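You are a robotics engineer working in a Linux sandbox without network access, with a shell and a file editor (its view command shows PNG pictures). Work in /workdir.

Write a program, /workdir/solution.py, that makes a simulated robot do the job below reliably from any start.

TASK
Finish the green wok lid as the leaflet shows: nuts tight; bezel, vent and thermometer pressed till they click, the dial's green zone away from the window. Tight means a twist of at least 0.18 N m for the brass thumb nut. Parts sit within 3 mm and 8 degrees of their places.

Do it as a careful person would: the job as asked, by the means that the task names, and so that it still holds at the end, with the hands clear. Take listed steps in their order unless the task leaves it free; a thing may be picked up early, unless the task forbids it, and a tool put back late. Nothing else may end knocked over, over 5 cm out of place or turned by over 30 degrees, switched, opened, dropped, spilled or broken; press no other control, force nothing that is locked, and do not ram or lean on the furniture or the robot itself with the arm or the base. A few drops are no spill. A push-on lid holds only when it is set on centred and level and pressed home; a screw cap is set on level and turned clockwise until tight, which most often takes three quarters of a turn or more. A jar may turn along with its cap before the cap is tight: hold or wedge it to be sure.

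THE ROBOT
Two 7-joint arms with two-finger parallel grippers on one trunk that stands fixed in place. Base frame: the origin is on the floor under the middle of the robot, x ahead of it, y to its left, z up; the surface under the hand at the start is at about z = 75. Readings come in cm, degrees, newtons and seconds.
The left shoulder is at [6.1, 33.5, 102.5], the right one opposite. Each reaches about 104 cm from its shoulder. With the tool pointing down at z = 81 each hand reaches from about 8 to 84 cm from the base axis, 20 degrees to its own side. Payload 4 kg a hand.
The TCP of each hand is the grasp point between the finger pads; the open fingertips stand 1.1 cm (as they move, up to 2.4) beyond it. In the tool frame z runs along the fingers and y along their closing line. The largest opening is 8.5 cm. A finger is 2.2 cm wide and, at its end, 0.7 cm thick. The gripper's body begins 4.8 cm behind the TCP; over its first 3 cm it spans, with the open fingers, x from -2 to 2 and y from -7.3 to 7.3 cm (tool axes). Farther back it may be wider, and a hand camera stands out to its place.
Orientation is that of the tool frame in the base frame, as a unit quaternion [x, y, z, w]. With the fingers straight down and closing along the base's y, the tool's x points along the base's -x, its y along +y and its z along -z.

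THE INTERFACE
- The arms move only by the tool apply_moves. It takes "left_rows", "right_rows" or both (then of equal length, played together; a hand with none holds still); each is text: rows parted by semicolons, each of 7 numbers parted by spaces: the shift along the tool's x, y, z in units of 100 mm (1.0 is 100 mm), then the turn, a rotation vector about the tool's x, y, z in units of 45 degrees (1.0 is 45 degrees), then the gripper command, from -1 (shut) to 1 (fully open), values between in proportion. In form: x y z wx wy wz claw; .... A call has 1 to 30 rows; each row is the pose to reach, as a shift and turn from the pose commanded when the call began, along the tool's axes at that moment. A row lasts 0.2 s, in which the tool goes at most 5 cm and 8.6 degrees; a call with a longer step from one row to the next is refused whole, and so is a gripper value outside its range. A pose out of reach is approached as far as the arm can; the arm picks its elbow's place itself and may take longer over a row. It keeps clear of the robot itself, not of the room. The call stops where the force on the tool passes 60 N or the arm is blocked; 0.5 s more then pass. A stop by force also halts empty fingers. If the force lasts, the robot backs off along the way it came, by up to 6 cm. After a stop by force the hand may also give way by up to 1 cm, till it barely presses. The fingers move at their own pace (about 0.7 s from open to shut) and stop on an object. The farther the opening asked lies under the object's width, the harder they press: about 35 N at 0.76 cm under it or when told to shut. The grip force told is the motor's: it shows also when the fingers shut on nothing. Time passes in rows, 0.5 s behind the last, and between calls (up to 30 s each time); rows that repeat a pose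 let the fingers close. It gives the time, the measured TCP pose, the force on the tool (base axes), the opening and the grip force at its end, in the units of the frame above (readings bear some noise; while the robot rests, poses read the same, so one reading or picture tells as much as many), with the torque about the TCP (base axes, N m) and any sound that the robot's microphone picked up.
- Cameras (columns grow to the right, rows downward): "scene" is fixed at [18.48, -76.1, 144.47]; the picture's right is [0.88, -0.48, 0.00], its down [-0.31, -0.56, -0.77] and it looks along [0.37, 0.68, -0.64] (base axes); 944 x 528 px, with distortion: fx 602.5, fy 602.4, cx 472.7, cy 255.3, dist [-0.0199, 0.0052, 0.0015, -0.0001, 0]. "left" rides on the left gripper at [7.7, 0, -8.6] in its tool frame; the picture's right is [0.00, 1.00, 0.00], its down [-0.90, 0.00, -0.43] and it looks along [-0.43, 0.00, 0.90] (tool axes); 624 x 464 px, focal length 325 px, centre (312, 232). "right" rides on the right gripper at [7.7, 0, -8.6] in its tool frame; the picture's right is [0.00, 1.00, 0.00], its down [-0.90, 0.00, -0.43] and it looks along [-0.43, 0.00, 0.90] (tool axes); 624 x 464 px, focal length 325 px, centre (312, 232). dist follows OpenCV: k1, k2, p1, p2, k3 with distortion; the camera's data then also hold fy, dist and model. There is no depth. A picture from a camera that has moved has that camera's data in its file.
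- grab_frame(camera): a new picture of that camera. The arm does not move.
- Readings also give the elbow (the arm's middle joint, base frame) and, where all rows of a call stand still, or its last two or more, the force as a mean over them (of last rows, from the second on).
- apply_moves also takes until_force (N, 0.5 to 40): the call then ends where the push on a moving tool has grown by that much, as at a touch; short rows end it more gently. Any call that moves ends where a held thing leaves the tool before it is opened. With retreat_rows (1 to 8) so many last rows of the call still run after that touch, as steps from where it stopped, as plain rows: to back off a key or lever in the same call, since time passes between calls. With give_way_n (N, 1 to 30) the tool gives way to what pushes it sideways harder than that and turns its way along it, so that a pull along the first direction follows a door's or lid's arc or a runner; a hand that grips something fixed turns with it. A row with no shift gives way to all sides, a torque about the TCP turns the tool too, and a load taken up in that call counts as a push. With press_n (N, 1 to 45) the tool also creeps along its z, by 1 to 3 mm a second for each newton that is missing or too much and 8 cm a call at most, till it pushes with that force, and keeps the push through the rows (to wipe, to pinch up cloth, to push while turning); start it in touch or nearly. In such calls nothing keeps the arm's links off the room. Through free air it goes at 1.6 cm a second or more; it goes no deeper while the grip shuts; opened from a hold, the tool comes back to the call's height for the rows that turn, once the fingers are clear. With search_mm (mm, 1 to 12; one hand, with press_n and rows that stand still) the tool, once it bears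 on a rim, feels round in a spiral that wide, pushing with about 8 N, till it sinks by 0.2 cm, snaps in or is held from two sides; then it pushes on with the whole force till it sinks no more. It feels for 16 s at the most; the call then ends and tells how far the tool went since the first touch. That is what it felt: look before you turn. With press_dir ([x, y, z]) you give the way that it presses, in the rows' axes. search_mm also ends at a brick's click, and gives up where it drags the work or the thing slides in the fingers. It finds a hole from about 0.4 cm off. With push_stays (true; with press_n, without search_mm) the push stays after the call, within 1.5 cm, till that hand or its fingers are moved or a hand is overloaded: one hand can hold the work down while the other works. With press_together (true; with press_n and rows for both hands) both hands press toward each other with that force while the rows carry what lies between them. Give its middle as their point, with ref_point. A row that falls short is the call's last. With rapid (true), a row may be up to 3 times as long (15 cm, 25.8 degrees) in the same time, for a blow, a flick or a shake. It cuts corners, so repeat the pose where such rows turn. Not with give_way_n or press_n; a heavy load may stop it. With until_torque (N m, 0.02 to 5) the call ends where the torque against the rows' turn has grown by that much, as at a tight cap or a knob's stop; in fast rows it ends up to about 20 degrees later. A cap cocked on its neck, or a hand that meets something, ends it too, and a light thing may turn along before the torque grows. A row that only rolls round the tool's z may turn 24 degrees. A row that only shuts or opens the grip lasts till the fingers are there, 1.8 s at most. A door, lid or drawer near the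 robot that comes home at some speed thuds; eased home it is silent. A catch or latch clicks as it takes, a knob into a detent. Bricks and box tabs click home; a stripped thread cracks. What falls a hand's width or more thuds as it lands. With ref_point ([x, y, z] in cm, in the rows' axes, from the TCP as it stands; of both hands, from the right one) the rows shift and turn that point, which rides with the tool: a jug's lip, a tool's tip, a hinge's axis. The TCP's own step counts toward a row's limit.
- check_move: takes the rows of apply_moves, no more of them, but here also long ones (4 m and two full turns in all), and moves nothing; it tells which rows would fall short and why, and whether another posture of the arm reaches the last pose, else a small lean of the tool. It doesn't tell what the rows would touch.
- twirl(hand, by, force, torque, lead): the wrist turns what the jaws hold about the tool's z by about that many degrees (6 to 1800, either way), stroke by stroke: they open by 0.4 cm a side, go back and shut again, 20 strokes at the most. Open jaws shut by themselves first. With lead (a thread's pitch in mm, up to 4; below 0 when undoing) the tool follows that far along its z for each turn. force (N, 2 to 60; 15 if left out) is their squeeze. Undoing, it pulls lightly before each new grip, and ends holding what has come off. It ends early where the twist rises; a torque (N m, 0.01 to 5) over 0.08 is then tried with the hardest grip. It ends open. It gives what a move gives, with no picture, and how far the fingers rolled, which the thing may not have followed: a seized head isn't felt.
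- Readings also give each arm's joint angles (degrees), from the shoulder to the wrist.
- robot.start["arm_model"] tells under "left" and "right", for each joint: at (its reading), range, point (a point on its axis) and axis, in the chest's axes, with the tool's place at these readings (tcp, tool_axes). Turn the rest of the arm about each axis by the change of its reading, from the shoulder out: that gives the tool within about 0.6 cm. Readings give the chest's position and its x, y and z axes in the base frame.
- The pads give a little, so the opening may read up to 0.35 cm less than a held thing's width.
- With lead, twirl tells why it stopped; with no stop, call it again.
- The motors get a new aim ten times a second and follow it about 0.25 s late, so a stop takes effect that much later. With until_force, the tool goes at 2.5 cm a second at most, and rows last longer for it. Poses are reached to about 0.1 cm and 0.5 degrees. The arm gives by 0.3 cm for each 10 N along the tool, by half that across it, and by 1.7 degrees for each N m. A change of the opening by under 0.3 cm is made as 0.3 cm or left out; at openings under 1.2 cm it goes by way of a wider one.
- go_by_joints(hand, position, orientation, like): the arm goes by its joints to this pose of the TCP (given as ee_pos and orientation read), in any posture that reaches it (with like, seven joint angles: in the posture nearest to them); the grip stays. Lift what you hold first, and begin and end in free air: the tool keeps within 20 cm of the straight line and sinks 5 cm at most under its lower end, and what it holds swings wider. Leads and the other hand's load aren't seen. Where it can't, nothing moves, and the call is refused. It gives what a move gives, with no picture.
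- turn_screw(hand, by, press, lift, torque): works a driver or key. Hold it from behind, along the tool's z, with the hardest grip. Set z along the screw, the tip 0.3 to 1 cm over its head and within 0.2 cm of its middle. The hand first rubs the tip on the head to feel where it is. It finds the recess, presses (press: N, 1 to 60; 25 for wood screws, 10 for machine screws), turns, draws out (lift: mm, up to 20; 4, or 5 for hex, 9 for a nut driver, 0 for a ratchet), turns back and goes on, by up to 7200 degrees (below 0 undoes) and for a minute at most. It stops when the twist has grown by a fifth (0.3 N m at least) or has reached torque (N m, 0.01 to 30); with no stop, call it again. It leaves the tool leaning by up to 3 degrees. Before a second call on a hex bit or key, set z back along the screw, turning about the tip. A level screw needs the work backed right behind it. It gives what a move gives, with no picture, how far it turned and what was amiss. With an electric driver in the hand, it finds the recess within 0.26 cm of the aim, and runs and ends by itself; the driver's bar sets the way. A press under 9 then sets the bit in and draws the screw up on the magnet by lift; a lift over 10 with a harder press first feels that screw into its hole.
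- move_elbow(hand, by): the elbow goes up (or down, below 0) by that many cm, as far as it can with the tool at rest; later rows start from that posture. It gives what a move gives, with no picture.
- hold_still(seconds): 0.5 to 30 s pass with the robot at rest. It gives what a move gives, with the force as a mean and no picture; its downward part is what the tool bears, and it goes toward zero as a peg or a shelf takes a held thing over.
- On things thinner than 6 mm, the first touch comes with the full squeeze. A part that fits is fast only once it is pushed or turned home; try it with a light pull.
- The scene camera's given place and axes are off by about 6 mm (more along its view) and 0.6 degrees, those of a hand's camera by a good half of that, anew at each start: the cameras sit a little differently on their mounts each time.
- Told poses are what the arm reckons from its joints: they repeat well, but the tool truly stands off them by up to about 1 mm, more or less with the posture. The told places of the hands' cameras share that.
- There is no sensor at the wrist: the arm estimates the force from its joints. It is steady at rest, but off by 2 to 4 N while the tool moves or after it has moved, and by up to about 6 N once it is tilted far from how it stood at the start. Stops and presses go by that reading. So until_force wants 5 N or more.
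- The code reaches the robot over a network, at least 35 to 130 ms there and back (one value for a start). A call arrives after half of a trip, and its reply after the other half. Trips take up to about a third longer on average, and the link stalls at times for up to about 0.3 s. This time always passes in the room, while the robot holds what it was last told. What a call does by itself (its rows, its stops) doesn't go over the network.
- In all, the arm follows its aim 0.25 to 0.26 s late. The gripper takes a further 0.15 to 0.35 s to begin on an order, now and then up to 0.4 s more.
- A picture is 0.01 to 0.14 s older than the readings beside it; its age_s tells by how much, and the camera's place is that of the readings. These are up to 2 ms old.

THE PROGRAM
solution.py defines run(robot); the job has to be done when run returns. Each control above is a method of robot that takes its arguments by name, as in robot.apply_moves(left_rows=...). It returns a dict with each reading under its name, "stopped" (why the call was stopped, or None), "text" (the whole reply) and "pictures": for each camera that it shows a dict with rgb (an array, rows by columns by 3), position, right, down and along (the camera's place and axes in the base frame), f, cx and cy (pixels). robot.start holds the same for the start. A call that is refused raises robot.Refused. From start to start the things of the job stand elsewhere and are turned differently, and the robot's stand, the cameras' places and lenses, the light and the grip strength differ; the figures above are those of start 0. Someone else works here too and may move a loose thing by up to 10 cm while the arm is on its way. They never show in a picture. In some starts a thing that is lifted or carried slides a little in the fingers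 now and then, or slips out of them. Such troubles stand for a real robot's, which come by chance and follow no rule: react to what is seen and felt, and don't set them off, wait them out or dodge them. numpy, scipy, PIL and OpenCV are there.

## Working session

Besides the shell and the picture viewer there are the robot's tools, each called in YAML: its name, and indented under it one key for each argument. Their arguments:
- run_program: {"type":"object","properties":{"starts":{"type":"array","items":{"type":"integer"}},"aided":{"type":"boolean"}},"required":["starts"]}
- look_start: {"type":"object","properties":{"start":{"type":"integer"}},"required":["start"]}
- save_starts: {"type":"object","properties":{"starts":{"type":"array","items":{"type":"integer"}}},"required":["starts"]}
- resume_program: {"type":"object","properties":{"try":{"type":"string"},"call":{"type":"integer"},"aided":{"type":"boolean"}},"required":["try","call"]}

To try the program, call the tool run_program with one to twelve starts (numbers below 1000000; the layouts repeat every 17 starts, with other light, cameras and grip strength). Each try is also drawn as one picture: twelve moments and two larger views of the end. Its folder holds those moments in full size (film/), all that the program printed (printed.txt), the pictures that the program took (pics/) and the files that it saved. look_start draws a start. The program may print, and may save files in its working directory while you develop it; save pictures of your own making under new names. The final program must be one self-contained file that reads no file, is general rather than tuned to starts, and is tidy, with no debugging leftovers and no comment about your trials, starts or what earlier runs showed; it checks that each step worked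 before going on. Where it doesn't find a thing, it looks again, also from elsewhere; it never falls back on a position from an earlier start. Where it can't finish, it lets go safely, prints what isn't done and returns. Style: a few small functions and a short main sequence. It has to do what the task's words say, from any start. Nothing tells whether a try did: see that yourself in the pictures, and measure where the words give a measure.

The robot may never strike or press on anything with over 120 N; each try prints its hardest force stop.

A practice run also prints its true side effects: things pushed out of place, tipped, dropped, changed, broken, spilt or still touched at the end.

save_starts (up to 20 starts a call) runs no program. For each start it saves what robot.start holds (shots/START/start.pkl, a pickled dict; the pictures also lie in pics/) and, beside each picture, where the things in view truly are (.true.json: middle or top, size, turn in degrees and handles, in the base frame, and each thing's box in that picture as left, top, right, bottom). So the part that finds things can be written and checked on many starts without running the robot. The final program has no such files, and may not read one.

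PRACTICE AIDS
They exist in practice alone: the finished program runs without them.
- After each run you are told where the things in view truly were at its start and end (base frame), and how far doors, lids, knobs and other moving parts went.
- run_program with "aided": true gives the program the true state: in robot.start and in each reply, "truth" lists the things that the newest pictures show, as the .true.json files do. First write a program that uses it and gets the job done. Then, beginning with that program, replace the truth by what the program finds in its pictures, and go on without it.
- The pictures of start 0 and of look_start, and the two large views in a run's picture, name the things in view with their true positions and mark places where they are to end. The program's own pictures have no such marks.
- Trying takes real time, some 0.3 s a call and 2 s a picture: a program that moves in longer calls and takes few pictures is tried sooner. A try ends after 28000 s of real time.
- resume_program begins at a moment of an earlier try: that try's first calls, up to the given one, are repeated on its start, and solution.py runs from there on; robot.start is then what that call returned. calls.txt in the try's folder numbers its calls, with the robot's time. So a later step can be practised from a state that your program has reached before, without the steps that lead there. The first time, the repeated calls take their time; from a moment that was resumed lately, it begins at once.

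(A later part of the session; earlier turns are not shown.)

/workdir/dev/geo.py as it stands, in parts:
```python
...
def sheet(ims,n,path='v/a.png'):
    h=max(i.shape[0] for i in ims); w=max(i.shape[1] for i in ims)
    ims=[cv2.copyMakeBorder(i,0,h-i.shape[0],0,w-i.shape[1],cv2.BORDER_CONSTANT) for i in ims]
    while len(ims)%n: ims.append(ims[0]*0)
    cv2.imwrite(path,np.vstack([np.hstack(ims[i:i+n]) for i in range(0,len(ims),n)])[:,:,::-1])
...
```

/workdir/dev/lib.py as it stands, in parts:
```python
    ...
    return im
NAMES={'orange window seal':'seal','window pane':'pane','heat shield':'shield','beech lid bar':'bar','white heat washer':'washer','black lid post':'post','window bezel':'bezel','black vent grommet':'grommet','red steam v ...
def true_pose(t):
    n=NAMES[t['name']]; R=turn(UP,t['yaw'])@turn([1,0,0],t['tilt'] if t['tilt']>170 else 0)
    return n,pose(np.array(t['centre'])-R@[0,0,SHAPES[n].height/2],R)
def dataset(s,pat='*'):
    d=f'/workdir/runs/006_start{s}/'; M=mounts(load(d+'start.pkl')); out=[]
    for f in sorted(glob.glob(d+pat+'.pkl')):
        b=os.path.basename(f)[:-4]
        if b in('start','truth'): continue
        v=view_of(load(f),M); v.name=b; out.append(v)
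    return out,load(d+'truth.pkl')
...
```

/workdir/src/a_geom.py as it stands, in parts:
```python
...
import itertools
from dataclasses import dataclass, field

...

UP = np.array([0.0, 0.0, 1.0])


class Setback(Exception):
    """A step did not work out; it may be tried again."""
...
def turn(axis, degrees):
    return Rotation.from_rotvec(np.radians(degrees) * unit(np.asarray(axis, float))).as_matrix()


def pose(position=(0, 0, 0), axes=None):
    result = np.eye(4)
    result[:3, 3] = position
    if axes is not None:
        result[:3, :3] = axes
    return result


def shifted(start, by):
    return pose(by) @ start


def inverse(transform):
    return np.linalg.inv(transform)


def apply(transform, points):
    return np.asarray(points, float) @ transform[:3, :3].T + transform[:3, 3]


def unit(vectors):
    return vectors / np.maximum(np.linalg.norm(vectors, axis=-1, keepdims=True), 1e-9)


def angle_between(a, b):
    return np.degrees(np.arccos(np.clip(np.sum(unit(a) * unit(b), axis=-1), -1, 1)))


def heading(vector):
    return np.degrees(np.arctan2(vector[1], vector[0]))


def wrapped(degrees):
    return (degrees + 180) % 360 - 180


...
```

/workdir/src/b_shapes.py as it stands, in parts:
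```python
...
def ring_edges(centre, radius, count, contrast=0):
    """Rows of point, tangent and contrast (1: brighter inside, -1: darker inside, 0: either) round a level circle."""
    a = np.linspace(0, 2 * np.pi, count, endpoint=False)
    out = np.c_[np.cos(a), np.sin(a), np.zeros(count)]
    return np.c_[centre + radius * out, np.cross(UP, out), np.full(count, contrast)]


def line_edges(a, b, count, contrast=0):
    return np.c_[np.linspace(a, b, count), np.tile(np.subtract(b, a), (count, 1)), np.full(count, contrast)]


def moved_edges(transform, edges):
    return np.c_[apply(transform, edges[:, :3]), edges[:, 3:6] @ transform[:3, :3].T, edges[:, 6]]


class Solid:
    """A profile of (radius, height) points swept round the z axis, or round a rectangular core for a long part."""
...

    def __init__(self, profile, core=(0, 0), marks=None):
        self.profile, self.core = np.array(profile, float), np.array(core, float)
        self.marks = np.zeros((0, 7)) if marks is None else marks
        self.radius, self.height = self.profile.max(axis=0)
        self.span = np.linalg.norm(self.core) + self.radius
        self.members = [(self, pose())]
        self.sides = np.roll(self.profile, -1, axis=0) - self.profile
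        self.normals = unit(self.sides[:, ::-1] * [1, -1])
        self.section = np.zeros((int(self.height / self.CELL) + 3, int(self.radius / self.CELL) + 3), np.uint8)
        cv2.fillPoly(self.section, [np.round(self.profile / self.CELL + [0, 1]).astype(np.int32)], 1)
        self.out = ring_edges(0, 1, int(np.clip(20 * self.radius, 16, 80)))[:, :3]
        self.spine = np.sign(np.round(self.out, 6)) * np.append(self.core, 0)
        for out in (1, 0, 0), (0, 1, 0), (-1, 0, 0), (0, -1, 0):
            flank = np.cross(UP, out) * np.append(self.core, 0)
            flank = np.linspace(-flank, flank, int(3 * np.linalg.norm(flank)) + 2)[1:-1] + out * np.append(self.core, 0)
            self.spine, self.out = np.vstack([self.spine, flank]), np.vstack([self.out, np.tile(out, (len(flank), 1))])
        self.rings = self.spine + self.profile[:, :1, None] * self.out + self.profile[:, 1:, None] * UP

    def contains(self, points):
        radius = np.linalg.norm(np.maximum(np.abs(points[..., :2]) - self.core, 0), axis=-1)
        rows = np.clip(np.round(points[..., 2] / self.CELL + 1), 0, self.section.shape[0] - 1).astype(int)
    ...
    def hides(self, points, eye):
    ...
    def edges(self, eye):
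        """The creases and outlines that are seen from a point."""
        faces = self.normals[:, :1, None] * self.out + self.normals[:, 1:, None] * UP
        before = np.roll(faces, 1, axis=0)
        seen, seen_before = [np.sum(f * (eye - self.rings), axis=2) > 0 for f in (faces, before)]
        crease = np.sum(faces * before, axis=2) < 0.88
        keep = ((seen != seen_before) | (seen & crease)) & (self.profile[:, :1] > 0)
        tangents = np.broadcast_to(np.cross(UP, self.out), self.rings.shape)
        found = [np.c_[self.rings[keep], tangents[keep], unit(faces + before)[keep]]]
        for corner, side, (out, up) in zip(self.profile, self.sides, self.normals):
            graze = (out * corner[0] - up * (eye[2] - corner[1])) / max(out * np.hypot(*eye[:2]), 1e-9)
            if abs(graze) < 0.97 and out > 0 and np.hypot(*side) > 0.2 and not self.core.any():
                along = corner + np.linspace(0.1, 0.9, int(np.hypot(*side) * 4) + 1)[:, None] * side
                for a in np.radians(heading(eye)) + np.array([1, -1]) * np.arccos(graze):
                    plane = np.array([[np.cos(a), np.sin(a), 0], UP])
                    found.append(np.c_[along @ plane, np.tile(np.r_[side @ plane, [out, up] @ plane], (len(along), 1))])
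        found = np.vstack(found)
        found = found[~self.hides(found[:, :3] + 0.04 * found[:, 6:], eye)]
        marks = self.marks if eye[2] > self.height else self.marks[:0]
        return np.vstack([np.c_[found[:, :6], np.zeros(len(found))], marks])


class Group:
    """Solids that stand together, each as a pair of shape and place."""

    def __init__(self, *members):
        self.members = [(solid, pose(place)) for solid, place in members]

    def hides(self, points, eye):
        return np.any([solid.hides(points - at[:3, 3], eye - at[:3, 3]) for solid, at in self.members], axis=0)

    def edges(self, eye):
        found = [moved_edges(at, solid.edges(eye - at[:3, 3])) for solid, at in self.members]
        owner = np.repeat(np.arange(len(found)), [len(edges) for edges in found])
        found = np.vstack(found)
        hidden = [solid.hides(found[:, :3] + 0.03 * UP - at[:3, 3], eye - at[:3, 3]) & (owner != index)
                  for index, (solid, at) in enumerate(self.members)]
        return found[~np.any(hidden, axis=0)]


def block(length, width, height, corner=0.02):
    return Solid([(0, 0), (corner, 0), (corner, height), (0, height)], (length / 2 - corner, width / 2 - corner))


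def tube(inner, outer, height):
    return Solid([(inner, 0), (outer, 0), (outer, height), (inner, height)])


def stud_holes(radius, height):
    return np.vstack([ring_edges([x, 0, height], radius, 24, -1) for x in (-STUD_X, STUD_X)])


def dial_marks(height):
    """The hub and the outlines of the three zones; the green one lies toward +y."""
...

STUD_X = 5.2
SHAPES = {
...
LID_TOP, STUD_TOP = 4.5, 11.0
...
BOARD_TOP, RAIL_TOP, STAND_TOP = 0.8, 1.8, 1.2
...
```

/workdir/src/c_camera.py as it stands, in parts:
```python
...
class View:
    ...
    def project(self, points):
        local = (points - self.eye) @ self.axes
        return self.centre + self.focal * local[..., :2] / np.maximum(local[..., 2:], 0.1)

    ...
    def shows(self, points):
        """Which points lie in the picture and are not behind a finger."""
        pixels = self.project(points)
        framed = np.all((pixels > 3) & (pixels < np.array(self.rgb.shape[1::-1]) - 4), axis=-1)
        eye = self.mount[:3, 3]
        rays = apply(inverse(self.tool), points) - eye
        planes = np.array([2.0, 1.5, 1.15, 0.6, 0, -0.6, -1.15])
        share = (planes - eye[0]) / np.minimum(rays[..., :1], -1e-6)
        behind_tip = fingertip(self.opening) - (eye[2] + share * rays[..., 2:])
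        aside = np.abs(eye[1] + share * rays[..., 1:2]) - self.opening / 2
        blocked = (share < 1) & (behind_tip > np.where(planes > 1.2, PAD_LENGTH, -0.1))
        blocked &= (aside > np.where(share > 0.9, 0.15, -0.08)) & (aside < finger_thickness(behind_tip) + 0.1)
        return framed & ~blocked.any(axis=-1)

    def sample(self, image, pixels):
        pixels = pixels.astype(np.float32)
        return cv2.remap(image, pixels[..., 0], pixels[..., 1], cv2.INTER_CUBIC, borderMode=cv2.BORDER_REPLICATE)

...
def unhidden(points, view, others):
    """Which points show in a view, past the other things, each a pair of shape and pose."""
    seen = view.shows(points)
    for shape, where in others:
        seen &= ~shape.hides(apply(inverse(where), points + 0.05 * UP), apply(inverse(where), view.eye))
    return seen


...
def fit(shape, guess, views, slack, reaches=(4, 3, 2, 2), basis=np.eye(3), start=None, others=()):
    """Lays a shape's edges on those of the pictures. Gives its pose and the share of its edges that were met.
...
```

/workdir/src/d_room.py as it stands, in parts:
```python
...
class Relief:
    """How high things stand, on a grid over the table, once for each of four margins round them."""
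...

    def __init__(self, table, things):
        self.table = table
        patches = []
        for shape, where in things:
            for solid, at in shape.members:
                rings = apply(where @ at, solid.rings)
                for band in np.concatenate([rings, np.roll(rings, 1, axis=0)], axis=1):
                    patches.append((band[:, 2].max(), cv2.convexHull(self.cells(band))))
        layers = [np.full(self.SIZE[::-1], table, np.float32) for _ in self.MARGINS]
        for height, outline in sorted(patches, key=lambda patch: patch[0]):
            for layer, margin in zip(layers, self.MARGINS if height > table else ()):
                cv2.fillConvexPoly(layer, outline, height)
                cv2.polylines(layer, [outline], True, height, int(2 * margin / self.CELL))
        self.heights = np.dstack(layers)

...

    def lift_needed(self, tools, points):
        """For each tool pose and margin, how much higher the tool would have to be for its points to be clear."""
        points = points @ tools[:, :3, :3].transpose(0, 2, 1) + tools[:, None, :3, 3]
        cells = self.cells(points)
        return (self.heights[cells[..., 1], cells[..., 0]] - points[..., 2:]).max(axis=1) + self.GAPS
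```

View /workdir/v/a.png

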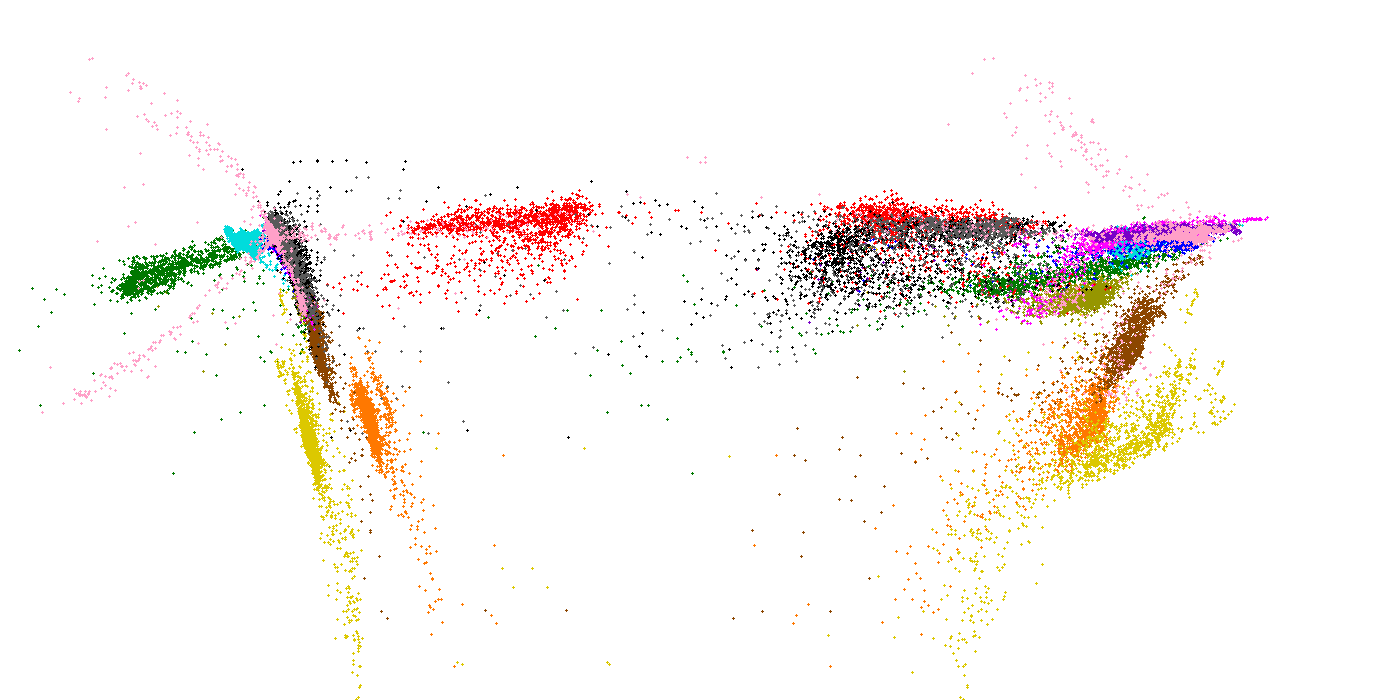

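```bash
cd /workdir && cp -r src src_old1 && python3 - <<'E'
import re
p='src/b_shapes.py'; s=open(p).read()
s=s.replace('''    def __init__(self, profile, core=(0, 0), marks=None):
        self.profile, self.core = np.array(profile, float), np.array(core, float)
''','''    def __init__(self, profile, core=(0, 0), marks=None, crisp=True):
        self.profile, self.core, self.crisp = np.array(profile, float), np.array(core, float), crisp
''')
s=s.replace('''        """The creases and outlines that are seen from a point."""
''','''        """The creases, outlines and marks that are seen from a point."""
        if not self.crisp:
            return self.marks
''')
i=s.index('STUD_X = 5.2')
s=s[:i]+'''STUD_X, LID_TOP, STUD_TOP, STAND_TOP = 5.2, 4.5, 11.0, 1.2
WINDOW, VENT, DIAL_HOLE, STUDS = (0, -5.6), (-4, 5.8), (3.6, 5.6), [(-STUD_X, 0), (STUD_X, 0)]
DOME = Solid([(0, 0), (13.85, 0), (13.85, 0.4), (13.1, 0.5), (12.6, 2.2), (11.3, 3.7), (9.5, 4.5), (0, 4.5)], crisp=False,
             marks=np.vstack([ring_edges([0, 0, LID_TOP], 9.5, 90), ring_edges([*VENT, LID_TOP], 0.8, 28, -1),
                              ring_edges([*DIAL_HOLE, LID_TOP], 0.35, 16, -1), ring_edges([*WINDOW, LID_TOP], 1.78, 36)]))
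STUD = Solid([(0, 0), (0.3, 0), (0.3, 6.38), (0.2, 6.5), (0, 6.5)])
SHAPES = {
    'lid': Group((DOME, (0, 0, 0)), (tube(2.48, 2.66, 0.7), (*WINDOW, LID_TOP)), *[(STUD, (*at, LID_TOP)) for at in STUDS]),
    'board': Group((block(23, 14.9, 0.8), (0, 0, 0)), (block(13.9, 2.2, 1), (-3.47, 3.8, 0.8)),
                   (tube(0.42, 0.8, 1.1), (0.52, -3.95, 0.8)), (tube(0.42, 0.8, 2.4), (7.55, -3.8, 0.8))),
    'stand': Group(*[(block(1.6, 5.6, STAND_TOP), (x, 0, -STAND_TOP)) for x in (-3, 3)]),
    'leaflet': Group((block(4, 42.5, 0.1), (0, 0, 0)),
                     *[(block(1.5, 42.5, 1.75 * (x + 1)), (x - 1.5, 0, 0)) for x in np.arange(0, 16, 1.5)]),
    'seal': Solid([(1.8, 0), (2.22, 0), (2.3, 0.08), (2.3, 0.42), (2.22, 0.5), (1.8, 0.5)]),
    'pane': Solid([(0, 0), (2.3, 0), (2.3, 0.5), (0, 0.5)]),
    'bezel': Solid([(2.68, 0), (3, 0), (3, 1), (2.8, 1.2), (1.85, 1.2), (1.85, 0.9), (2.68, 0.9)]),
    'thermometer': Solid([(0, 0), (0.1, 0), (0.3, 0.4), (0.3, 2.4), (2, 2.4), (1.98, 3.53), (1.8, 3.6), (0, 3.6)],
                         marks=dial_marks(3.6)),
    'grommet': Solid([(0.38, 0), (0.65, 0), (0.78, 0.15), (0.78, 0.6), (1.2, 0.6), (1.2, 1.5), (0.48, 1.5), (0.38, 1.4)]),
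    'valve': Solid([(0, 0), (0.23, 0), (0.33, 0.12), (0.33, 0.8), (1.2, 0.8), (1.2, 1.65), (0.8, 1.9), (0, 2)]),
    'washer': Solid([(0.33, 0.1), (0.42, 0), (1.3, 0), (1.3, 0.8), (0.42, 0.8), (0.33, 0.7)]),
    'shield': Solid([(0, 0), (1.4, 0), (1.4, 0.3), (0, 0.3)], (5.6, 0.3), stud_holes(0.36, 0.3)),
    'post': Solid([(0.33, 0), (1.35, 0), (1.35, 0.5), (0.95, 1.05), (0.95, 2.8), (0.44, 2.8), (0.33, 2.7)]),
    'bar': Solid([(0, 0), (1.3, 0), (1.3, 1.6), (0, 1.6)], (5.6, 0.1), stud_holes(0.36, 1.6)),
    'nut': Solid([(0.3, 0), (0.9, 0), (0.9, 0.3), (1.28, 0.3), (1.28, 1.3), (0.3, 1.3)]),
}


@dataclass(eq=False)
class Thing:
    """Something on the table, with how well the pictures bear it out."""
    name: str
    where: np.ndarray
    score: float = 0.0

    @property
    def shape(self):
        return SHAPES[self.name]


@dataclass
class Kind:
    """How a part is told and handled."""
    colour: str
    grip_height: float        # the middle of the band that the fingers take
    rests: tuple = (0,)       # the tilts at which it can lie
    drop: float = 0.0         # it may be let go this far above its place
    clicks: bool = False
    lean: float = 30.0        # the most that the tool may lean as it sets the part
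    squeeze: float = 0.8      # the opening asked lies this far under its width


KINDS = {
    'seal': Kind('orange', 0.25, drop=0.8),
    'pane': Kind('glass', 0.25, drop=0.5),
    'bezel': Kind('white', 0.5, (0, 180), clicks=True),
    'thermometer': Kind('dial', 2.95, (0, 52, 90, 180), clicks=True, lean=55),
    'grommet': Kind('black', 1.05, (0, 47, 90, 180), clicks=True, lean=55),
    'valve': Kind('red', 1.22, (0, 40, 90, 180), clicks=True, lean=55),
    'washer': Kind('white', 0.4, (0, 90), drop=0.8),
    'shield': Kind('white', 0.15, drop=1.2),
    'post': Kind('black', 2.1, (0, 100, 180), drop=0.5),
    'bar': Kind('beech', 0.8, (0, 90), drop=0.5),
    'nut': Kind('brass', 0.8, (0, 90, 180), lean=0),
}


@dataclass(eq=False)
class Step:
    """A part's place on the lid, and the height at which it first meets what receives it."""
    name: str
    spot: tuple
    seat: float
    entry: float

    def on(self, lid):
        return lid @ pose([*self.spot, self.seat])


STEPS = [Step('seal', WINDOW, 4.5, 5.2), Step('pane', WINDOW, 5.0, 5.2), Step('bezel', WINDOW, 4.6, 5.5),
         Step('thermometer', DIAL_HOLE, 2.1, 4.5), Step('grommet', VENT, 3.9, 4.5), Step('valve', VENT, 4.6, 5.4),
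         *[Step('washer', stud, 4.5, STUD_TOP) for stud in STUDS], Step('shield', (0, 0), 5.3, STUD_TOP),
         *[Step('post', stud, 5.6, STUD_TOP) for stud in STUDS], Step('bar', (0, 0), 8.4, STUD_TOP),
         *[Step('nut', stud, 10.0, STUD_TOP) for stud in STUDS]]
'''
s=s.replace('''        self.members = [(self, pose())]
''','''        self.members = [(self, pose())]
        self.long = bool(self.core.any())
''')
s=s.replace("and not self.core.any():","and not self.long:")
s=s.replace('''        self.rings = self.spine + self.profile[:, :1, None] * self.out + self.profile[:, 1:, None] * UP
''','''        self.rings = self.spine + self.profile[:, :1, None] * self.out + self.profile[:, 1:, None] * UP
        self.points = self.rings.reshape(-1, 3)
        self.middle = UP * self.CELL * np.average(np.arange(len(self.section)) - 1, weights=self.section.sum(axis=1))
''')
open(p,'w').write(s)

p='src/c_camera.py'; s=open(p).read()
s=s.replace('''        framed = np.all((pixels > 3) & (pixels < np.array(self.rgb.shape[1::-1]) - 4), axis=-1)
        eye = self.mount[:3, 3]
        rays = apply(inverse(self.tool), points) - eye
''','''        shown = np.all((pixels > 3) & (pixels < np.array(self.rgb.shape[1::-1]) - 4), axis=-1)
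        eye = self.mount[:3, 3]
        rays = apply(inverse(self.tool), points[shown]) - eye
''')
s=s.replace('''        return framed & ~blocked.any(axis=-1)
''','''        shown[shown] = ~blocked.any(axis=-1)
        return shown

    @functools.cached_property
    def tints(self):
        """How light, how red and how blue each pixel is, on log scales on which the table's wood is zero."""
        hue, saturation, value = cv2.split(cv2.cvtColor(self.rgb / 255, cv2.COLOR_RGB2HSV))
        wood = (abs(hue - 37) < 15) & (abs(saturation - 0.39) < 0.21) & (value > 0.3)
        table = np.median(self.rgb[wood], axis=0) if wood.mean() > 0.02 else np.float32([156, 134, 103])
        red, green, blue = cv2.split(np.log((self.rgb + 2) / (table + 2)))
        return cv2.merge([green, red - green, blue - green])
''')
s=s.replace('''    """Which points show in a view, past the other things, each a pair of shape and pose."""
    seen = view.shows(points)
    for shape, where in others:
        seen &= ~shape.hides(apply(inverse(where), points + 0.05 * UP), apply(inverse(where), view.eye))
''','''    """Which points show in a view, past the other things."""
    seen = view.shows(points)
    for other in others:
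        back = inverse(other.where)
        seen[seen] = ~other.shape.hides(apply(back, points[seen] + 0.05 * UP), apply(back, view.eye))
''')
open(p,'w').write(s)

p='src/d_room.py'; s=open(p).read()
s=s.replace('''    def __init__(self, table, things):
        self.table = table
        patches = []
        for shape, where in things:
            for solid, at in shape.members:
                rings = apply(where @ at, solid.rings)
''','''    def __init__(self, things):
        patches = []
        for thing in things:
            for solid, at in thing.shape.members:
                rings = apply(thing.where @ at, solid.rings)
''').replace("table, np.float32","TABLE, np.float32").replace("height > table","height > TABLE")
s=s.replace('''    def lift_needed(''','''    def under(self, points):
        cells = self.cells(points)
        return self.heights[cells[..., 1], cells[..., 0]]

    def lift_needed(''').replace('''        cells = self.cells(points)
        return (self.heights[cells[..., 1], cells[..., 0]] - points[..., 2:])''','''        return (self.under(points) - points[..., 2:])''')
open(p,'w').write(s)
p='src/a_geom.py'; s=open(p).read()
s=s.replace("UP = np.array([0.0, 0.0, 1.0])\n","UP = np.array([0.0, 0.0, 1.0])\nTABLE = 75.0\n").replace("import dataclass, field","import dataclass")
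s=s.replace('''def heading(''','''def tilt(transform):
    return angle_between(transform[..., :3, 2], UP)


def heading(''')
open(p,'w').write(s)
E
cat > src/g_sight.py <<'E'


# ---------------------------------------------------------------- finding things

def ramp(values, none, full):
    return np.clip((values - none) / (full - none), 0, 1)


COLOURS = {
    'orange': lambda light, red, blue: ramp(red + 0.2 * blue, 0.1, 0.2) * ramp(blue, -0.1, -0.25),
    'red': lambda light, red, blue: ramp(red, 0.3, 0.55) * ramp(blue, -0.3, -0.1),
    'brass': lambda light, red, blue: ramp(blue - 0.4 * np.maximum(light, 0), -0.15, -0.35) * ramp(red + 0.2 * blue, 0.16, 0.08),
    'beech': lambda light, red, blue: ramp(0.6 * light + 3 * red - 0.3 * blue, -0.02, 0.3) * ramp(red, 0.3, 0.2),
    'pine': lambda light, red, blue: ramp(light + 2 * red, -0.15, 0.3) * ramp(red, -0.1, -0.05),
    'glass': lambda light, red, blue: ramp(red, -0.13, -0.2) * ramp(red, -0.5, -0.36) * ramp(light, -0.3, -0.1),
    'white': lambda light, red, blue: ramp(blue, 0.08, 0.18) * ramp(abs(red + 0.13), 0.12, 0.06) * ramp(light, -0.55, -0.25),
    'dial': lambda light, red, blue: ramp(np.maximum(blue, 0.4 * abs(red) * (light > 0.1)), 0.08, 0.18) * ramp(light + np.maximum(red, 0), -0.6, -0.25),
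    'black': lambda light, red, blue: ramp(blue - 0.35 * light, 0.22, 0.38) * ramp(abs(red + 0.08), 0.35, 0.2) * ramp(light, 0, -0.2),
    'green': lambda light, red, blue: ramp(red, -0.2, -0.4),
}


def level_grid(middle, half, cell):
    """Points on a level plane; rows run along x and columns along y."""
    xs, ys = [np.arange(-round(h / cell), round(h / cell) + 1) * cell for h in np.broadcast_to(half, 2)]
    return np.stack(np.meshgrid(xs, ys, 0.0, indexing='ij'), axis=-1)[:, :, 0] + middle


def colour_map(view, colour, grid, others=()):
    """At each point: 0.5 where the view shows the colour, -0.5 where it shows another, 0 where it shows nothing."""
    seen = unhidden(grid, view, others)
    likeness = COLOURS[colour](*cv2.split(view.sample(view.tints, view.project(grid))))
    return (likeness - 0.5) * seen, seen


def outline(shape, where, grid, eye):
    """Which points of a grid the shape covers or lies behind, as seen from a point."""
    beyond = (grid + 12 * unit(grid - eye)).reshape(-1, 3)
    return shape.hides(apply(inverse(where), beyond), apply(inverse(where), eye)).reshape(grid.shape[:2])


def contrast(colours, seen, inside, rim=3):
    """For each shift of an outline, how much more of the colour lies inside it than close round it."""
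    around = cv2.dilate(inside.astype(np.uint8), cv2.getStructuringElement(cv2.MORPH_ELLIPSE, (2 * rim + 1,) * 2)) > inside

    def mean(mask):
        total, count = [cv2.filter2D(np.float32(image), -1, np.float32(mask), borderType=cv2.BORDER_CONSTANT)
                        for image in (colours, seen)]
        return total / np.maximum(count, 0.7 * mask.sum() + 1)

    return mean(inside) - mean(around)


def likely_spots(solid, colour, views, ground, headings=(0,), cell=0.25, count=4):
    """The points and headings at which the colour makes a patch like the solid's top, the likeliest first."""
    grid = level_grid([62, 0, 0], (36, 62), cell)
    grid[..., 2] = ground.under(grid)[..., 0] + solid.middle[2]
    colours, seen = np.sum([colour_map(view, colour, grid) for view in views], axis=0)
    patch = level_grid(solid.middle, solid.span + 5 * cell, cell)
    scores = np.array([contrast(colours / np.maximum(seen, 1), seen > 0, outline(solid, pose(axes=turn(UP, angle)), patch, 500 * UP))
                       for angle in headings])
    best, spots = scores.max(axis=0), []
    while len(spots) < count and best.max() > 0.2:
        at = np.unravel_index(best.argmax(), best.shape)
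        spots.append((grid[at], headings[scores[:, at[0], at[1]].argmax()]))
        best[np.linalg.norm((grid - grid[at])[..., :2], axis=-1) < solid.span] = 0
    return spots


def nearest_views(views, solid, where, others=(), count=3):
    """The views that show the most of a solid, from near and from above."""
    points = apply(where, solid.points[::7] + (solid.middle - solid.points[::7]) * 0.1)
    shares = [unhidden(points + 0.5 * UP, view, others).mean() for view in views]
    worth = [share ** 3 / np.sum((view.eye - where[:3, 3]) ** 2) for share, view in zip(shares, views)]
    return [views[i] for i in np.argsort(worth)[::-1][:count] if shares[i] > 0.55 and worth[i] > 0.3 * max(worth)]


class Surroundings:
    """What some views show of a part's colour round a point."""

    def __init__(self, name, point, views, others):
        self.name, self.shape, self.views = name, SHAPES[name], views
        self.cell = np.clip(self.shape.span / 14, 0.1, 0.2)
        self.grid = level_grid(point, np.hypot(self.shape.span, self.shape.height / 2) + 1.7, self.cell)
        self.maps = [colour_map(view, KINDS[name].colour, self.grid, others) for view in views]
        self.offsets = self.grid - point

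    def match(self, where, reach=1.2):
        """The part at this pose, moved level by as far as the reach to where its colour fits best."""
        scores = np.mean([contrast(*colours, outline(self.shape, where, self.grid, view.eye))
                          for colours, view in zip(self.maps, self.views)], axis=0)
        scores[np.linalg.norm(self.offsets, axis=-1) > reach] = -1
        at = np.unravel_index(scores.argmax(), scores.shape)
        return Thing(self.name, shifted(where, self.offsets[at]), scores[at])


def resting(shape, axes, point, ground):
    """The pose with these axes in which the shape lies on the ground with its middle over the point."""
    where = pose(point - axes @ shape.middle, axes)
    points = apply(where, shape.points)
    return shifted(where, (ground.under(points)[:, 0] - points[:, 2]).max() * UP)


def dial_turned(where, views):
    """The thermometer's pose, turned about its axis so that its y points at the green zone."""
    ring = apply(where, ring_edges([0, 0, SHAPES['thermometer'].height], 1.26, 120)[:, :3])
    tints = np.mean([view.sample(view.tints, view.project(ring)[None])[0] for view in views], axis=0)
    zones = np.zeros((120, 3))
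    zones[-10:], zones[:17], zones[17:43], zones[43:70] = (0, 1, 0), (0, 1, 0), (0, -1, -1), (0, -0.5, 1)
    scores = [np.sum(np.roll(zones - zones.mean(axis=0), shift, axis=0) * tints) for shift in range(120)]
    return where @ pose(axes=turn(UP, 3 * np.argmax(scores)))


def refined(part, near, ground, others):
    """The part fitted to the edges in the views; on uneven ground it may lean."""
    shape, where = part.shape, part.where
    if part.name == 'thermometer':
        where = dial_turned(where, near.views)
    scale = max(view.focal / np.linalg.norm(view.eye - where[:3, 3]) for view in near.views)
    reaches = np.maximum(np.array([0.35, 0.25, 0.15, 0.1, 0]) * scale, 2).round()
    spin = 6 if shape.long or part.name == 'thermometer' or 20 < tilt(where) < 160 else 0.1
    if np.ptp(ground.under(apply(where, shape.points))[:, 0]) > 0.1:
        loose = fit(shape, where, near.views, [0.4, 0.4, 0.4, 8, 8, spin], np.repeat(reaches, 2), others=others)
        if angle_between(loose[0][:3, 2], where[:3, 2]) > 5:
            return Thing(part.name, loose[0], loose[1] + near.match(loose[0], 0).score - 0.05)
    where, met = fit(shape, where, near.views, [0.4, 0.4, 0.05, 0.2, 0.2, spin], reaches, others=others)
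    return Thing(part.name, where, met + near.match(where, 0).score)


def part_at(name, point, angle, views, ground, others):
    """The way of lying at about this point that explains the views best, or None where they don't show it."""
    shape, kind = SHAPES[name], KINDS[name]
    views = nearest_views(views, shape, pose(point - shape.middle, turn(UP, angle)), others)
    if not views:
        return None
    near, found = Surroundings(name, point, views, others), []
    for rest in kind.rests:
        angles = angle + np.array([-4, 0, 4]) if shape.long else range(0, 360, 20 if rest % 180 else 360)
        poses = [resting(shape, turn(UP, a) @ turn([1, 0, 0], rest), point, ground) for a in angles]
        for lift in (0, STAND_TOP) if name == 'shield' else (0,):
            matches = sorted((near.match(shifted(where, lift * UP)) for where in poses), key=lambda part: -part.score)
            for part in matches[:1 if shape.long else 3]:
                if part.score > 0.2:
                    middle = apply(part.where, shape.middle)
                    part.where = shifted(resting(shape, part.where[:3, :3], middle, ground), lift * UP)
                    found.append(refined(part, near, ground, others))
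                    found[-1].score -= 0.05 * (rest > 0)
    return max(found, key=lambda part: part.score, default=None)


def find_parts(name, views, ground, others):
    shape = SHAPES[name]
    spots = likely_spots(shape, KINDS[name].colour, views, ground, range(0, 180, 10 if shape.long else 180))
    return [part for spot in spots if (part := part_at(name, *spot, views, ground, others))]
E
cat > /tmp/s5.py <<'E'
exec(open('dev/lib.py').read())
def fixtures(T):
    l=[t for t in T if t['name']=='green wok lid'][0]; lid=pose([*l['centre'][:2],75],turn(UP,l['yaw']))
    sh=[t for t in T if t['name']=='heat shield'][0]; o=np.round((np.array(sh['centre'])-[75.8,-31.5,76.2])/5)*5
    lf=[t for t in T if t['name']=='wok lid leaflet'][0]
    return [Thing('lid',lid),Thing('board',pose(o+[65.2,19.5,75])),Thing('leaflet',pose([lf['centre'][0]-7,lf['centre'][1],75]))]
for s in map(int,sys.argv[1:]):
    views,T=dataset(s,'survey*'); fix=fixtures(T); ground=Relief(fix[:2])
    parts=[true_pose(t) for t in T if t['name'] in NAMES]
    t0=time.time()
    for n in KINDS:
        out=[]
        for p in find_parts(n,views,ground,fix):
            m=apply(p.where,[0,0,p.shape.height/2]); d,k,W=min((np.linalg.norm(apply(W,[0,0,SHAPES[k].height/2])-m),k,W) for k,W in parts)
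            if k==n and d<1.5: out.append('OK %.2f d%.2f t%.0f/%.0f'%(p.score,d,tilt(p.where),tilt(W))+(' h%.0f'%wrapped(heading(p.where[:3,0])-heading(W[:3,0])) if n in('bar','shield','thermometer') else ''))
            else: out.append('x %.2f %s'%(p.score,k if d<4 else m[:2].round()))
        print(s,'%-11s'%n,' | '.join(out))
    print('time',time.time()-t0)
E
python3 /tmp/s5.py 17 19
```

```text
17 seal        OK 1.54 d0.03 t0/0
17 pane        OK 1.64 d0.12 t0/0 | x 0.61 [65. -3.]
17 bezel       OK 1.39 d0.09 t0/0 | x 0.27 [ 38. -59.] | x 0.34 [87. 61.]
17 thermometer OK 1.47 d0.04 t0/0 h-1 | x 0.62 [86. 62.] | x 0.78 [ 76. -26.] | x 0.88 [ 76. -37.]
17 grommet     OK 1.44 d0.03 t0/0 | x 0.94 post | x 0.67 [71. 57.] | x 0.78 [64. 51.]
17 valve       OK 1.41 d0.06 t180/180
17 washer      OK 1.54 d0.05 t0/0 | OK 1.53 d0.06 t0/0 | x 0.61 [85. 61.]
17 shield      OK 1.84 d0.10 t0/0 h-180 | x 0.74 [91. 60.] | x 0.90 [ 93. -58.]
17 post        x 0.81 grommet | OK 1.61 d0.08 t0/0 | x 0.94 [64. 51.] | x 0.66 [71. 58.]
17 bar         OK 1.68 d0.08 t0/0 h-0
17 nut         OK 1.74 d0.04 t0/0 | OK 1.53 d0.04 t0/0 | x 0.57 [71. 51.] | x 0.69 [63. 58.]
time 16.985490560531616
19 seal        OK 1.48 d0.14 t0/0
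19 pane        OK 1.60 d0.22 t0/0 | x 0.60 [65. -5.] | x 0.04 [65.  7.] | x 0.57 [65.  0.]
19 bezel       OK 1.26 d0.23 t13/0
19 thermometer OK 1.26 d0.11 t0/0 h0 | x 0.76 pane | x 0.59 [ 94. -47.] | x 0.80 [ 76. -27.]
19 grommet     OK 1.55 d0.09 t0/0 | x 0.88 post | x 0.89 post | x 0.63 [64. 60.]
19 valve       OK 1.57 d0.14 t0/0
19 washer      OK 1.55 d0.04 t0/0 | OK 1.65 d0.11 t0/0 | x 0.65 thermometer
19 shield      OK 1.81 d0.11 t0/0 h-180 | x 0.98 [ 94. -48.] | x 0.83 [ 88. -48.]
19 post        x 0.87 grommet | x 0.81 [64. 61.] | OK 1.56 d0.08 t0/0 | OK 1.57 d0.04 t0/0
19 bar         OK 1.67 d0.06 t0/0 h0
19 nut         OK 1.64 d0.13 t0/0 | OK 1.60 d0.10 t0/0 | x 0.75 [72. 62.]
time 19.448741912841797
```

```bash
cd /workdir && sed -i 's/cell=0.25, count=4/cell=0.25, count=7/' src/g_sight.py && (python3 /tmp/s5.py 17 23 24 25 > /tmp/o1 & python3 /tmp/s5.py 27 29 30 > /tmp/o2; wait); cat /tmp/o1 /tmp/o2 | sed -E 's/ \| x 0\.[0-7][0-9] (\[[^]]*\]|[a-z]+)//g'
```

```text
17 seal        OK 1.54 d0.03 t0/0
17 pane        OK 1.64 d0.12 t0/0
17 bezel       OK 1.39 d0.09 t0/0
17 thermometer OK 1.47 d0.04 t0/0 h-1 | x 0.88 [ 76. -37.] | x 0.82 pane
17 grommet     OK 1.44 d0.03 t0/0 | x 0.94 post | x 0.86 post
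17 valve       OK 1.41 d0.06 t180/180
17 washer      OK 1.54 d0.05 t0/0 | OK 1.53 d0.06 t0/0
17 shield      OK 1.84 d0.10 t0/0 h-180 | x 0.90 [ 93. -58.]
17 post        x 0.81 grommet | OK 1.61 d0.08 t0/0 | x 0.94 [64. 51.] | OK 1.55 d0.12 t0/0
17 bar         OK 1.68 d0.08 t0/0 h-0
17 nut         OK 1.74 d0.04 t0/0 | OK 1.53 d0.04 t0/0
time 23.315388917922974
23 seal        OK 1.50 d0.11 t0/0
23 pane        OK 1.61 d0.18 t0/0
23 bezel       OK 1.37 d0.20 t0/0
23 thermometer OK 1.61 d0.15 t0/0 h-0
23 grommet     OK 1.43 d0.15 t0/0 | x 0.82 post | x 0.80 post
23 valve       OK 1.31 d0.11 t0/0
23 washer      OK 1.38 d0.07 t0/0 | OK 1.30 d0.17 t0/0 | x 1.09 grommet
23 shield      OK 1.65 d0.12 t0/0 h-180 | x 0.86 [ 93. -48.]
23 post        x 0.92 grommet | OK 1.25 d0.17 t0/0 | OK 1.27 d0.14 t0/0
23 bar         OK 1.55 d0.15 t0/0 h0
23 nut         OK 1.31 d0.12 t0/0 | OK 1.35 d0.14 t0/0
time 24.481642961502075
24 seal        OK 1.53 d0.05 t0/0
24 pane        OK 1.56 d0.04 t0/0
24 bezel       OK 1.26 d0.05 t15/0
24 thermometer OK 1.42 d0.16 t0/0 h-0
24 grommet     OK 1.46 d0.07 t0/0 | x 1.04 post | x 0.86 post | x 0.91 [ 95. -45.]
24 valve       OK 1.46 d0.07 t0/0
24 washer      OK 1.51 d0.14 t0/0 | OK 1.55 d0.13 t0/0
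24 shield      OK 1.72 d0.10 t0/0 h180 | x 0.98 [ 93. -48.] | x 0.82 [ 87. -48.]
24 post        x 0.84 grommet | OK 1.52 d0.18 t0/0 | OK 1.49 d0.12 t0/0 | x 0.86 [63. 61.]
24 bar         OK 1.62 d0.12 t0/0 h-180
24 nut         OK 1.54 d0.13 t0/0 | OK 1.31 d0.16 t0/0 | x 0.83 [72. 62.]
time 25.049880743026733
25 seal        OK 1.48 d0.12 t0/0
25 pane        OK 1.53 d0.14 t0/0
25 bezel       OK 1.39 d0.20 t0/0
25 thermometer OK 1.43 d0.18 t0/0 h0 | x 0.84 [ 71. -42.]
25 grommet     OK 1.47 d0.10 t0/0 | x 0.81 [65. 56.] | x 0.98 post | x 0.94 post | x 0.92 [55. 58.]
25 valve       OK 1.54 d0.14 t0/0
25 washer      OK 1.55 d0.04 t0/0 | OK 1.51 d0.06 t0/0 | x 0.82 [80. 62.]
25 shield      OK 1.67 d0.10 t0/0 h-180 | x 0.87 [80. 60.]
25 post        x 0.85 [65. 55.] | x 0.86 [58. 46.] | OK 1.47 d0.08 t0/0 | OK 1.54 d0.12 t0/0
25 bar         OK 1.71 d0.14 t0/0 h0
25 nut         OK 1.54 d0.04 t0/0 | OK 1.69 d0.08 t0/0
time 23.55553388595581
27 seal        OK 1.56 d0.10 t0/0
27 pane        OK 1.50 d0.07 t0/0
27 bezel       OK 1.34 d0.02 t14/0
27 thermometer OK 1.63 d0.07 t0/0 h-0 | x 0.99 [ 71. -42.] | x 0.81 [ 71. -31.]
27 grommet     OK 1.57 d0.12 t0/0 | x 0.85 post | x 0.90 post | x 0.84 [55. 58.]
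27 valve       OK 1.64 d0.03 t0/0
27 washer      OK 1.55 d0.14 t0/0 | OK 1.31 d0.12 t0/0 | x 0.87 [80. 62.]
27 shield      OK 1.49 d0.19 t0/0 h-180 | x 0.83 [81. 60.]
27 post        x 0.86 grommet | OK 1.45 d0.13 t0/0 | x 0.84 [58. 46.] | OK 1.41 d0.21 t0/0
27 bar         OK 1.65 d0.15 t0/0 h-0
27 nut         OK 1.68 d0.22 t0/0 | OK 1.61 d0.13 t0/0
time 21.792959213256836
29 seal        OK 1.56 d0.09 t0/0
29 pane        OK 1.62 d0.06 t0/0
29 bezel       OK 1.44 d0.20 t0/0
29 thermometer OK 1.54 d0.13 t0/0 h1 | x 0.80 [ 76. -16.]
29 grommet     OK 1.62 d0.10 t0/0 | x 0.88 post | x 0.86 post
29 valve       OK 1.65 d0.08 t0/0
29 washer      OK 1.43 d0.11 t0/0 | OK 1.42 d0.13 t0/0
29 shield      x 0.93 [ 93. -48.] | OK 1.53 d0.06 t0/0 h-180
29 post        x 0.84 grommet | x 0.83 [63. 61.] | OK 1.50 d0.07 t0/0 | OK 1.44 d0.05 t0/0 | x 0.86 [64. -1.]
29 bar         OK 1.54 d0.11 t0/0 h180
29 nut         OK 1.55 d0.08 t0/0 | OK 1.60 d0.14 t0/0
time 24.77648687362671
30 seal        OK 1.48 d0.13 t0/0
30 pane        OK 1.40 d0.13 t0/0
30 bezel       OK 1.24 d0.15 t10/0
30 thermometer OK 1.33 d0.20 t0/0 h-0 | x 0.82 [65. 45.] | x 0.88 [ 71. -37.]
30 grommet     OK 1.37 d0.13 t90/0 | x 0.91 post | x 0.83 post
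30 valve       OK 1.54 d0.15 t0/0
30 washer      OK 1.34 d0.09 t0/0 | OK 1.42 d0.09 t0/0
30 shield      x 0.73 [91. 61.] | OK 1.56 d0.11 t0/0 h-180 | x 0.86 [ 92. -57.]
30 post        OK 1.58 d0.16 t0/0 | x 0.87 [58. 51.] | OK 1.42 d0.26 t0/0
30 bar         OK 1.47 d0.07 t0/0 h-179
30 nut         OK 1.56 d0.15 t0/0 | OK 1.56 d0.19 t0/0 | x 0.85 [58. 59.]
time 25.475938320159912
```

```bash
cd /workdir && python3 - <<'E'
p='src/b_shapes.py'; s=open(p).read()
s=s.replace('''    score: float = 0.0

    @property
    def shape(self):
        return SHAPES[self.name]
''','''    score: float = 0.0
    shape: object = None

    def __post_init__(self):
        self.shape = self.shape or SHAPES[self.name]
''')
s=s.replace('''class Group:
    """Solids that stand together, each as a pair of shape and place."""

    def __init__(self, *members):
        self.members = [(solid, pose(place)) for solid, place in members]

    def hides(self, points, eye):
        return np.any([solid.hides(points - at[:3, 3], eye - at[:3, 3]) for solid, at in self.members], axis=0)

    def edges(self, eye):
        found = [moved_edges(at, solid.edges(eye - at[:3, 3])) for solid, at in self.members]
        owner = np.repeat(np.arange(len(found)), [len(edges) for edges in found])
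        found = np.vstack(found)
        hidden = [solid.hides(found[:, :3] + 0.03 * UP - at[:3, 3], eye - at[:3, 3]) & (owner != index)
''','''class Group:
    """Solids that stand together, each as a pair of shape and place."""

    def __init__(self, *members):
        self.members = [(solid, np.array(at, float)) for solid, at in members]

    def hides(self, points, eye):
        return np.any([solid.hides(points - at, eye - at) for solid, at in self.members], axis=0)

    def edges(self, eye):
        found = [moved_edges(pose(at), solid.edges(eye - at)) for solid, at in self.members]
        owner = np.repeat(np.arange(len(found)), [len(edges) for edges in found])
        found = np.vstack(found)
        hidden = [solid.hides(found[:, :3] + 0.03 * UP - at, eye - at) & (owner != index)
''').replace("self.members = [(self, pose())]","self.members = [(self, np.zeros(3))]")
open(p,'w').write(s)
p='src/d_room.py'; s=open(p).read()
s=s.replace("apply(thing.where @ at, solid.rings)","apply(thing.where, at + solid.rings)")
open(p,'w').write(s)
p='src/g_sight.py'; s=open(p).read()
s=s.replace("(36, 62)","(36, 58)").replace("count=7","count=8")
s+='''

def find_fixture(name, shape, colour, views, headings, turns):
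    """The large thing whose first solid makes the best patch of its colour, fitted from each of some turns."""
    solid = shape.members[0][0]
    spots = likely_spots(solid, colour, views, Relief([]), headings, count=1)
    if not spots:
        raise Setback(f'the {name} is not to be seen')
    (point, angle), slack = spots[0], [1, 1, 0.05, 0.1, 0.1, 6]
    views = sorted(views, key=lambda view: -view.shows(point + solid.points[::5]).mean())[:3]
    guesses = [pose([*point[:2], TABLE], turn(UP, angle + more)) for more in turns]
    fits = [fit(shape, guess, views, slack, (10, 8, 6, 4, 3, 2)) for guess in guesses] or [(pose([*point[:2], TABLE], turn(UP, angle)), 1)]
    return Thing(name, *max(fits, key=lambda found: found[1]), shape)
'''
open(p,'w').write(s)
E
cat >> dev/lib.py <<'E'
def fixtures(T):
    l=[t for t in T if t['name']=='green wok lid'][0]; lid=pose([*l['centre'][:2],75],turn(UP,l['yaw']))
    sh=[t for t in T if t['name']=='heat shield'][0]; o=np.round((np.array(sh['centre'])-[75.8,-31.5,76.2])/5)*5
    lf=[t for t in T if t['name']=='wok lid leaflet'][0]
    return [Thing('lid',lid),Thing('board',pose(o+[65.2,19.5,75])),Thing('leaflet',pose([lf['centre'][0]-7,lf['centre'][1],75],turn(UP,lf['yaw']+90)))]
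E
cat > /tmp/s6.py <<'E'
exec(open('dev/lib.py').read())
for s in map(int,sys.argv[1:]):
    views,T=dataset(s,'survey*'); fix=fixtures(T); out=[]
    for f,args in zip(fix,[('green',views,(0,),range(0,360,15)),('pine',views,range(0,180,10),(0,180)),('white',views,range(-10,11,2),())]):
        t0=time.time(); g=find_fixture(f.name,f.shape,*args)
        out.append('%s %.2f %s h%.1f t%.1f'%(f.name,g.score,(g.where-f.where)[:3,3].round(2),wrapped(heading(g.where[:3,0])-heading(f.where[:3,0])),time.time()-t0))
    print(s,' | '.join(out))
E
(python3 /tmp/s6.py 17 19 23 24 > /tmp/o1 & python3 /tmp/s6.py 25 27 29 30 > /tmp/o2; wait); cat /tmp/o1 /tmp/o2
```

```text
17 lid 0.66 [-0.08 -0.05 -0.01] h0.3 t1.8 | board 0.61 [ 0.09 -0.    0.01] h0.1 t0.8 | leaflet 1.00 [-0.45 -0.3   0.  ] h0.0 t0.7
19 lid 0.36 [-0.05  0.3  -0.04] h4.0 t1.8 | board 0.53 [ 0.21  0.02 -0.05] h-0.1 t0.9 | leaflet 1.00 [-0.4  0.   0. ] h0.0 t0.6
23 lid 0.30 [ 0.26  0.21 -0.19] h4.7 t2.0 | board 0.60 [0.14 0.13 0.02] h0.1 t0.8 | leaflet 1.00 [-0.7  -0.15  0.  ] h0.0 t0.6
24 lid 0.50 [-0.02 -0.03 -0.04] h-0.4 t1.9 | board 0.59 [ 0.05 -0.01 -0.03] h0.1 t0.9 | leaflet 1.00 [-0.6   0.05  0.  ] h0.0 t0.5
25 lid 0.66 [ 0.02  0.02 -0.06] h0.1 t1.7 | board 0.61 [ 0.01  0.12 -0.06] h0.1 t0.9 | leaflet 1.00 [-11.25 -31.45   0.  ] h3.0 t0.6
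27 lid 0.60 [0.11 0.09 0.02] h-0.6 t1.8 | board 0.63 [0.05 0.02 0.  ] h-0.1 t0.8 | leaflet 1.00 [-10.6  -32.75   0.  ] h2.0 t0.5
29 lid 0.65 [ 0.01  0.03 -0.07] h0.1 t1.8 | board 0.61 [ 0.01  0.03 -0.06] h-0.1 t0.8 | leaflet 1.00 [-0.85 -0.3   0.  ] h1.0 t0.5
30 lid 0.61 [ 0.03 -0.03 -0.03] h0.3 t1.8 | board 0.55 [-0.01 -0.04  0.04] h-0.0 t0.8 | leaflet 1.00 [-11.75 -35.35   0.  ] h3.0 t0.6
```

```bash
cd /workdir && cat > /tmp/s7.py <<'E'
exec(open('dev/lib.py').read())
ims=[]
COLOURS['paper']=lambda light,red,blue: ramp(np.maximum(blue,-red),0.08,0.16)
for s in (17,25,27,30):
    views,T=dataset(s,'survey*'); fix=fixtures(T)
    grid=level_grid([66,0,75],(40,62),.25)
    for c in('white','paper'):
        col,seen=np.sum([colour_map(v,c,grid) for v in views],axis=0)
        im=np.uint8(255*(col/np.maximum(seen,1)+.5)); im=cv2.merge([im]*3)
        for q in apply(fix[2].where,line_edges((-2,-21,0),(-2,21,0),30)[:,:3]): cv2.circle(im,(int((q[1]+62)*4),int((q[0]-26)*4)),1,(255,0,0),-1)
        ims.append(im[::-1,::-1])
sheet(ims,4)
E
python3 /tmp/s7.py
```

```text
(no output)
```

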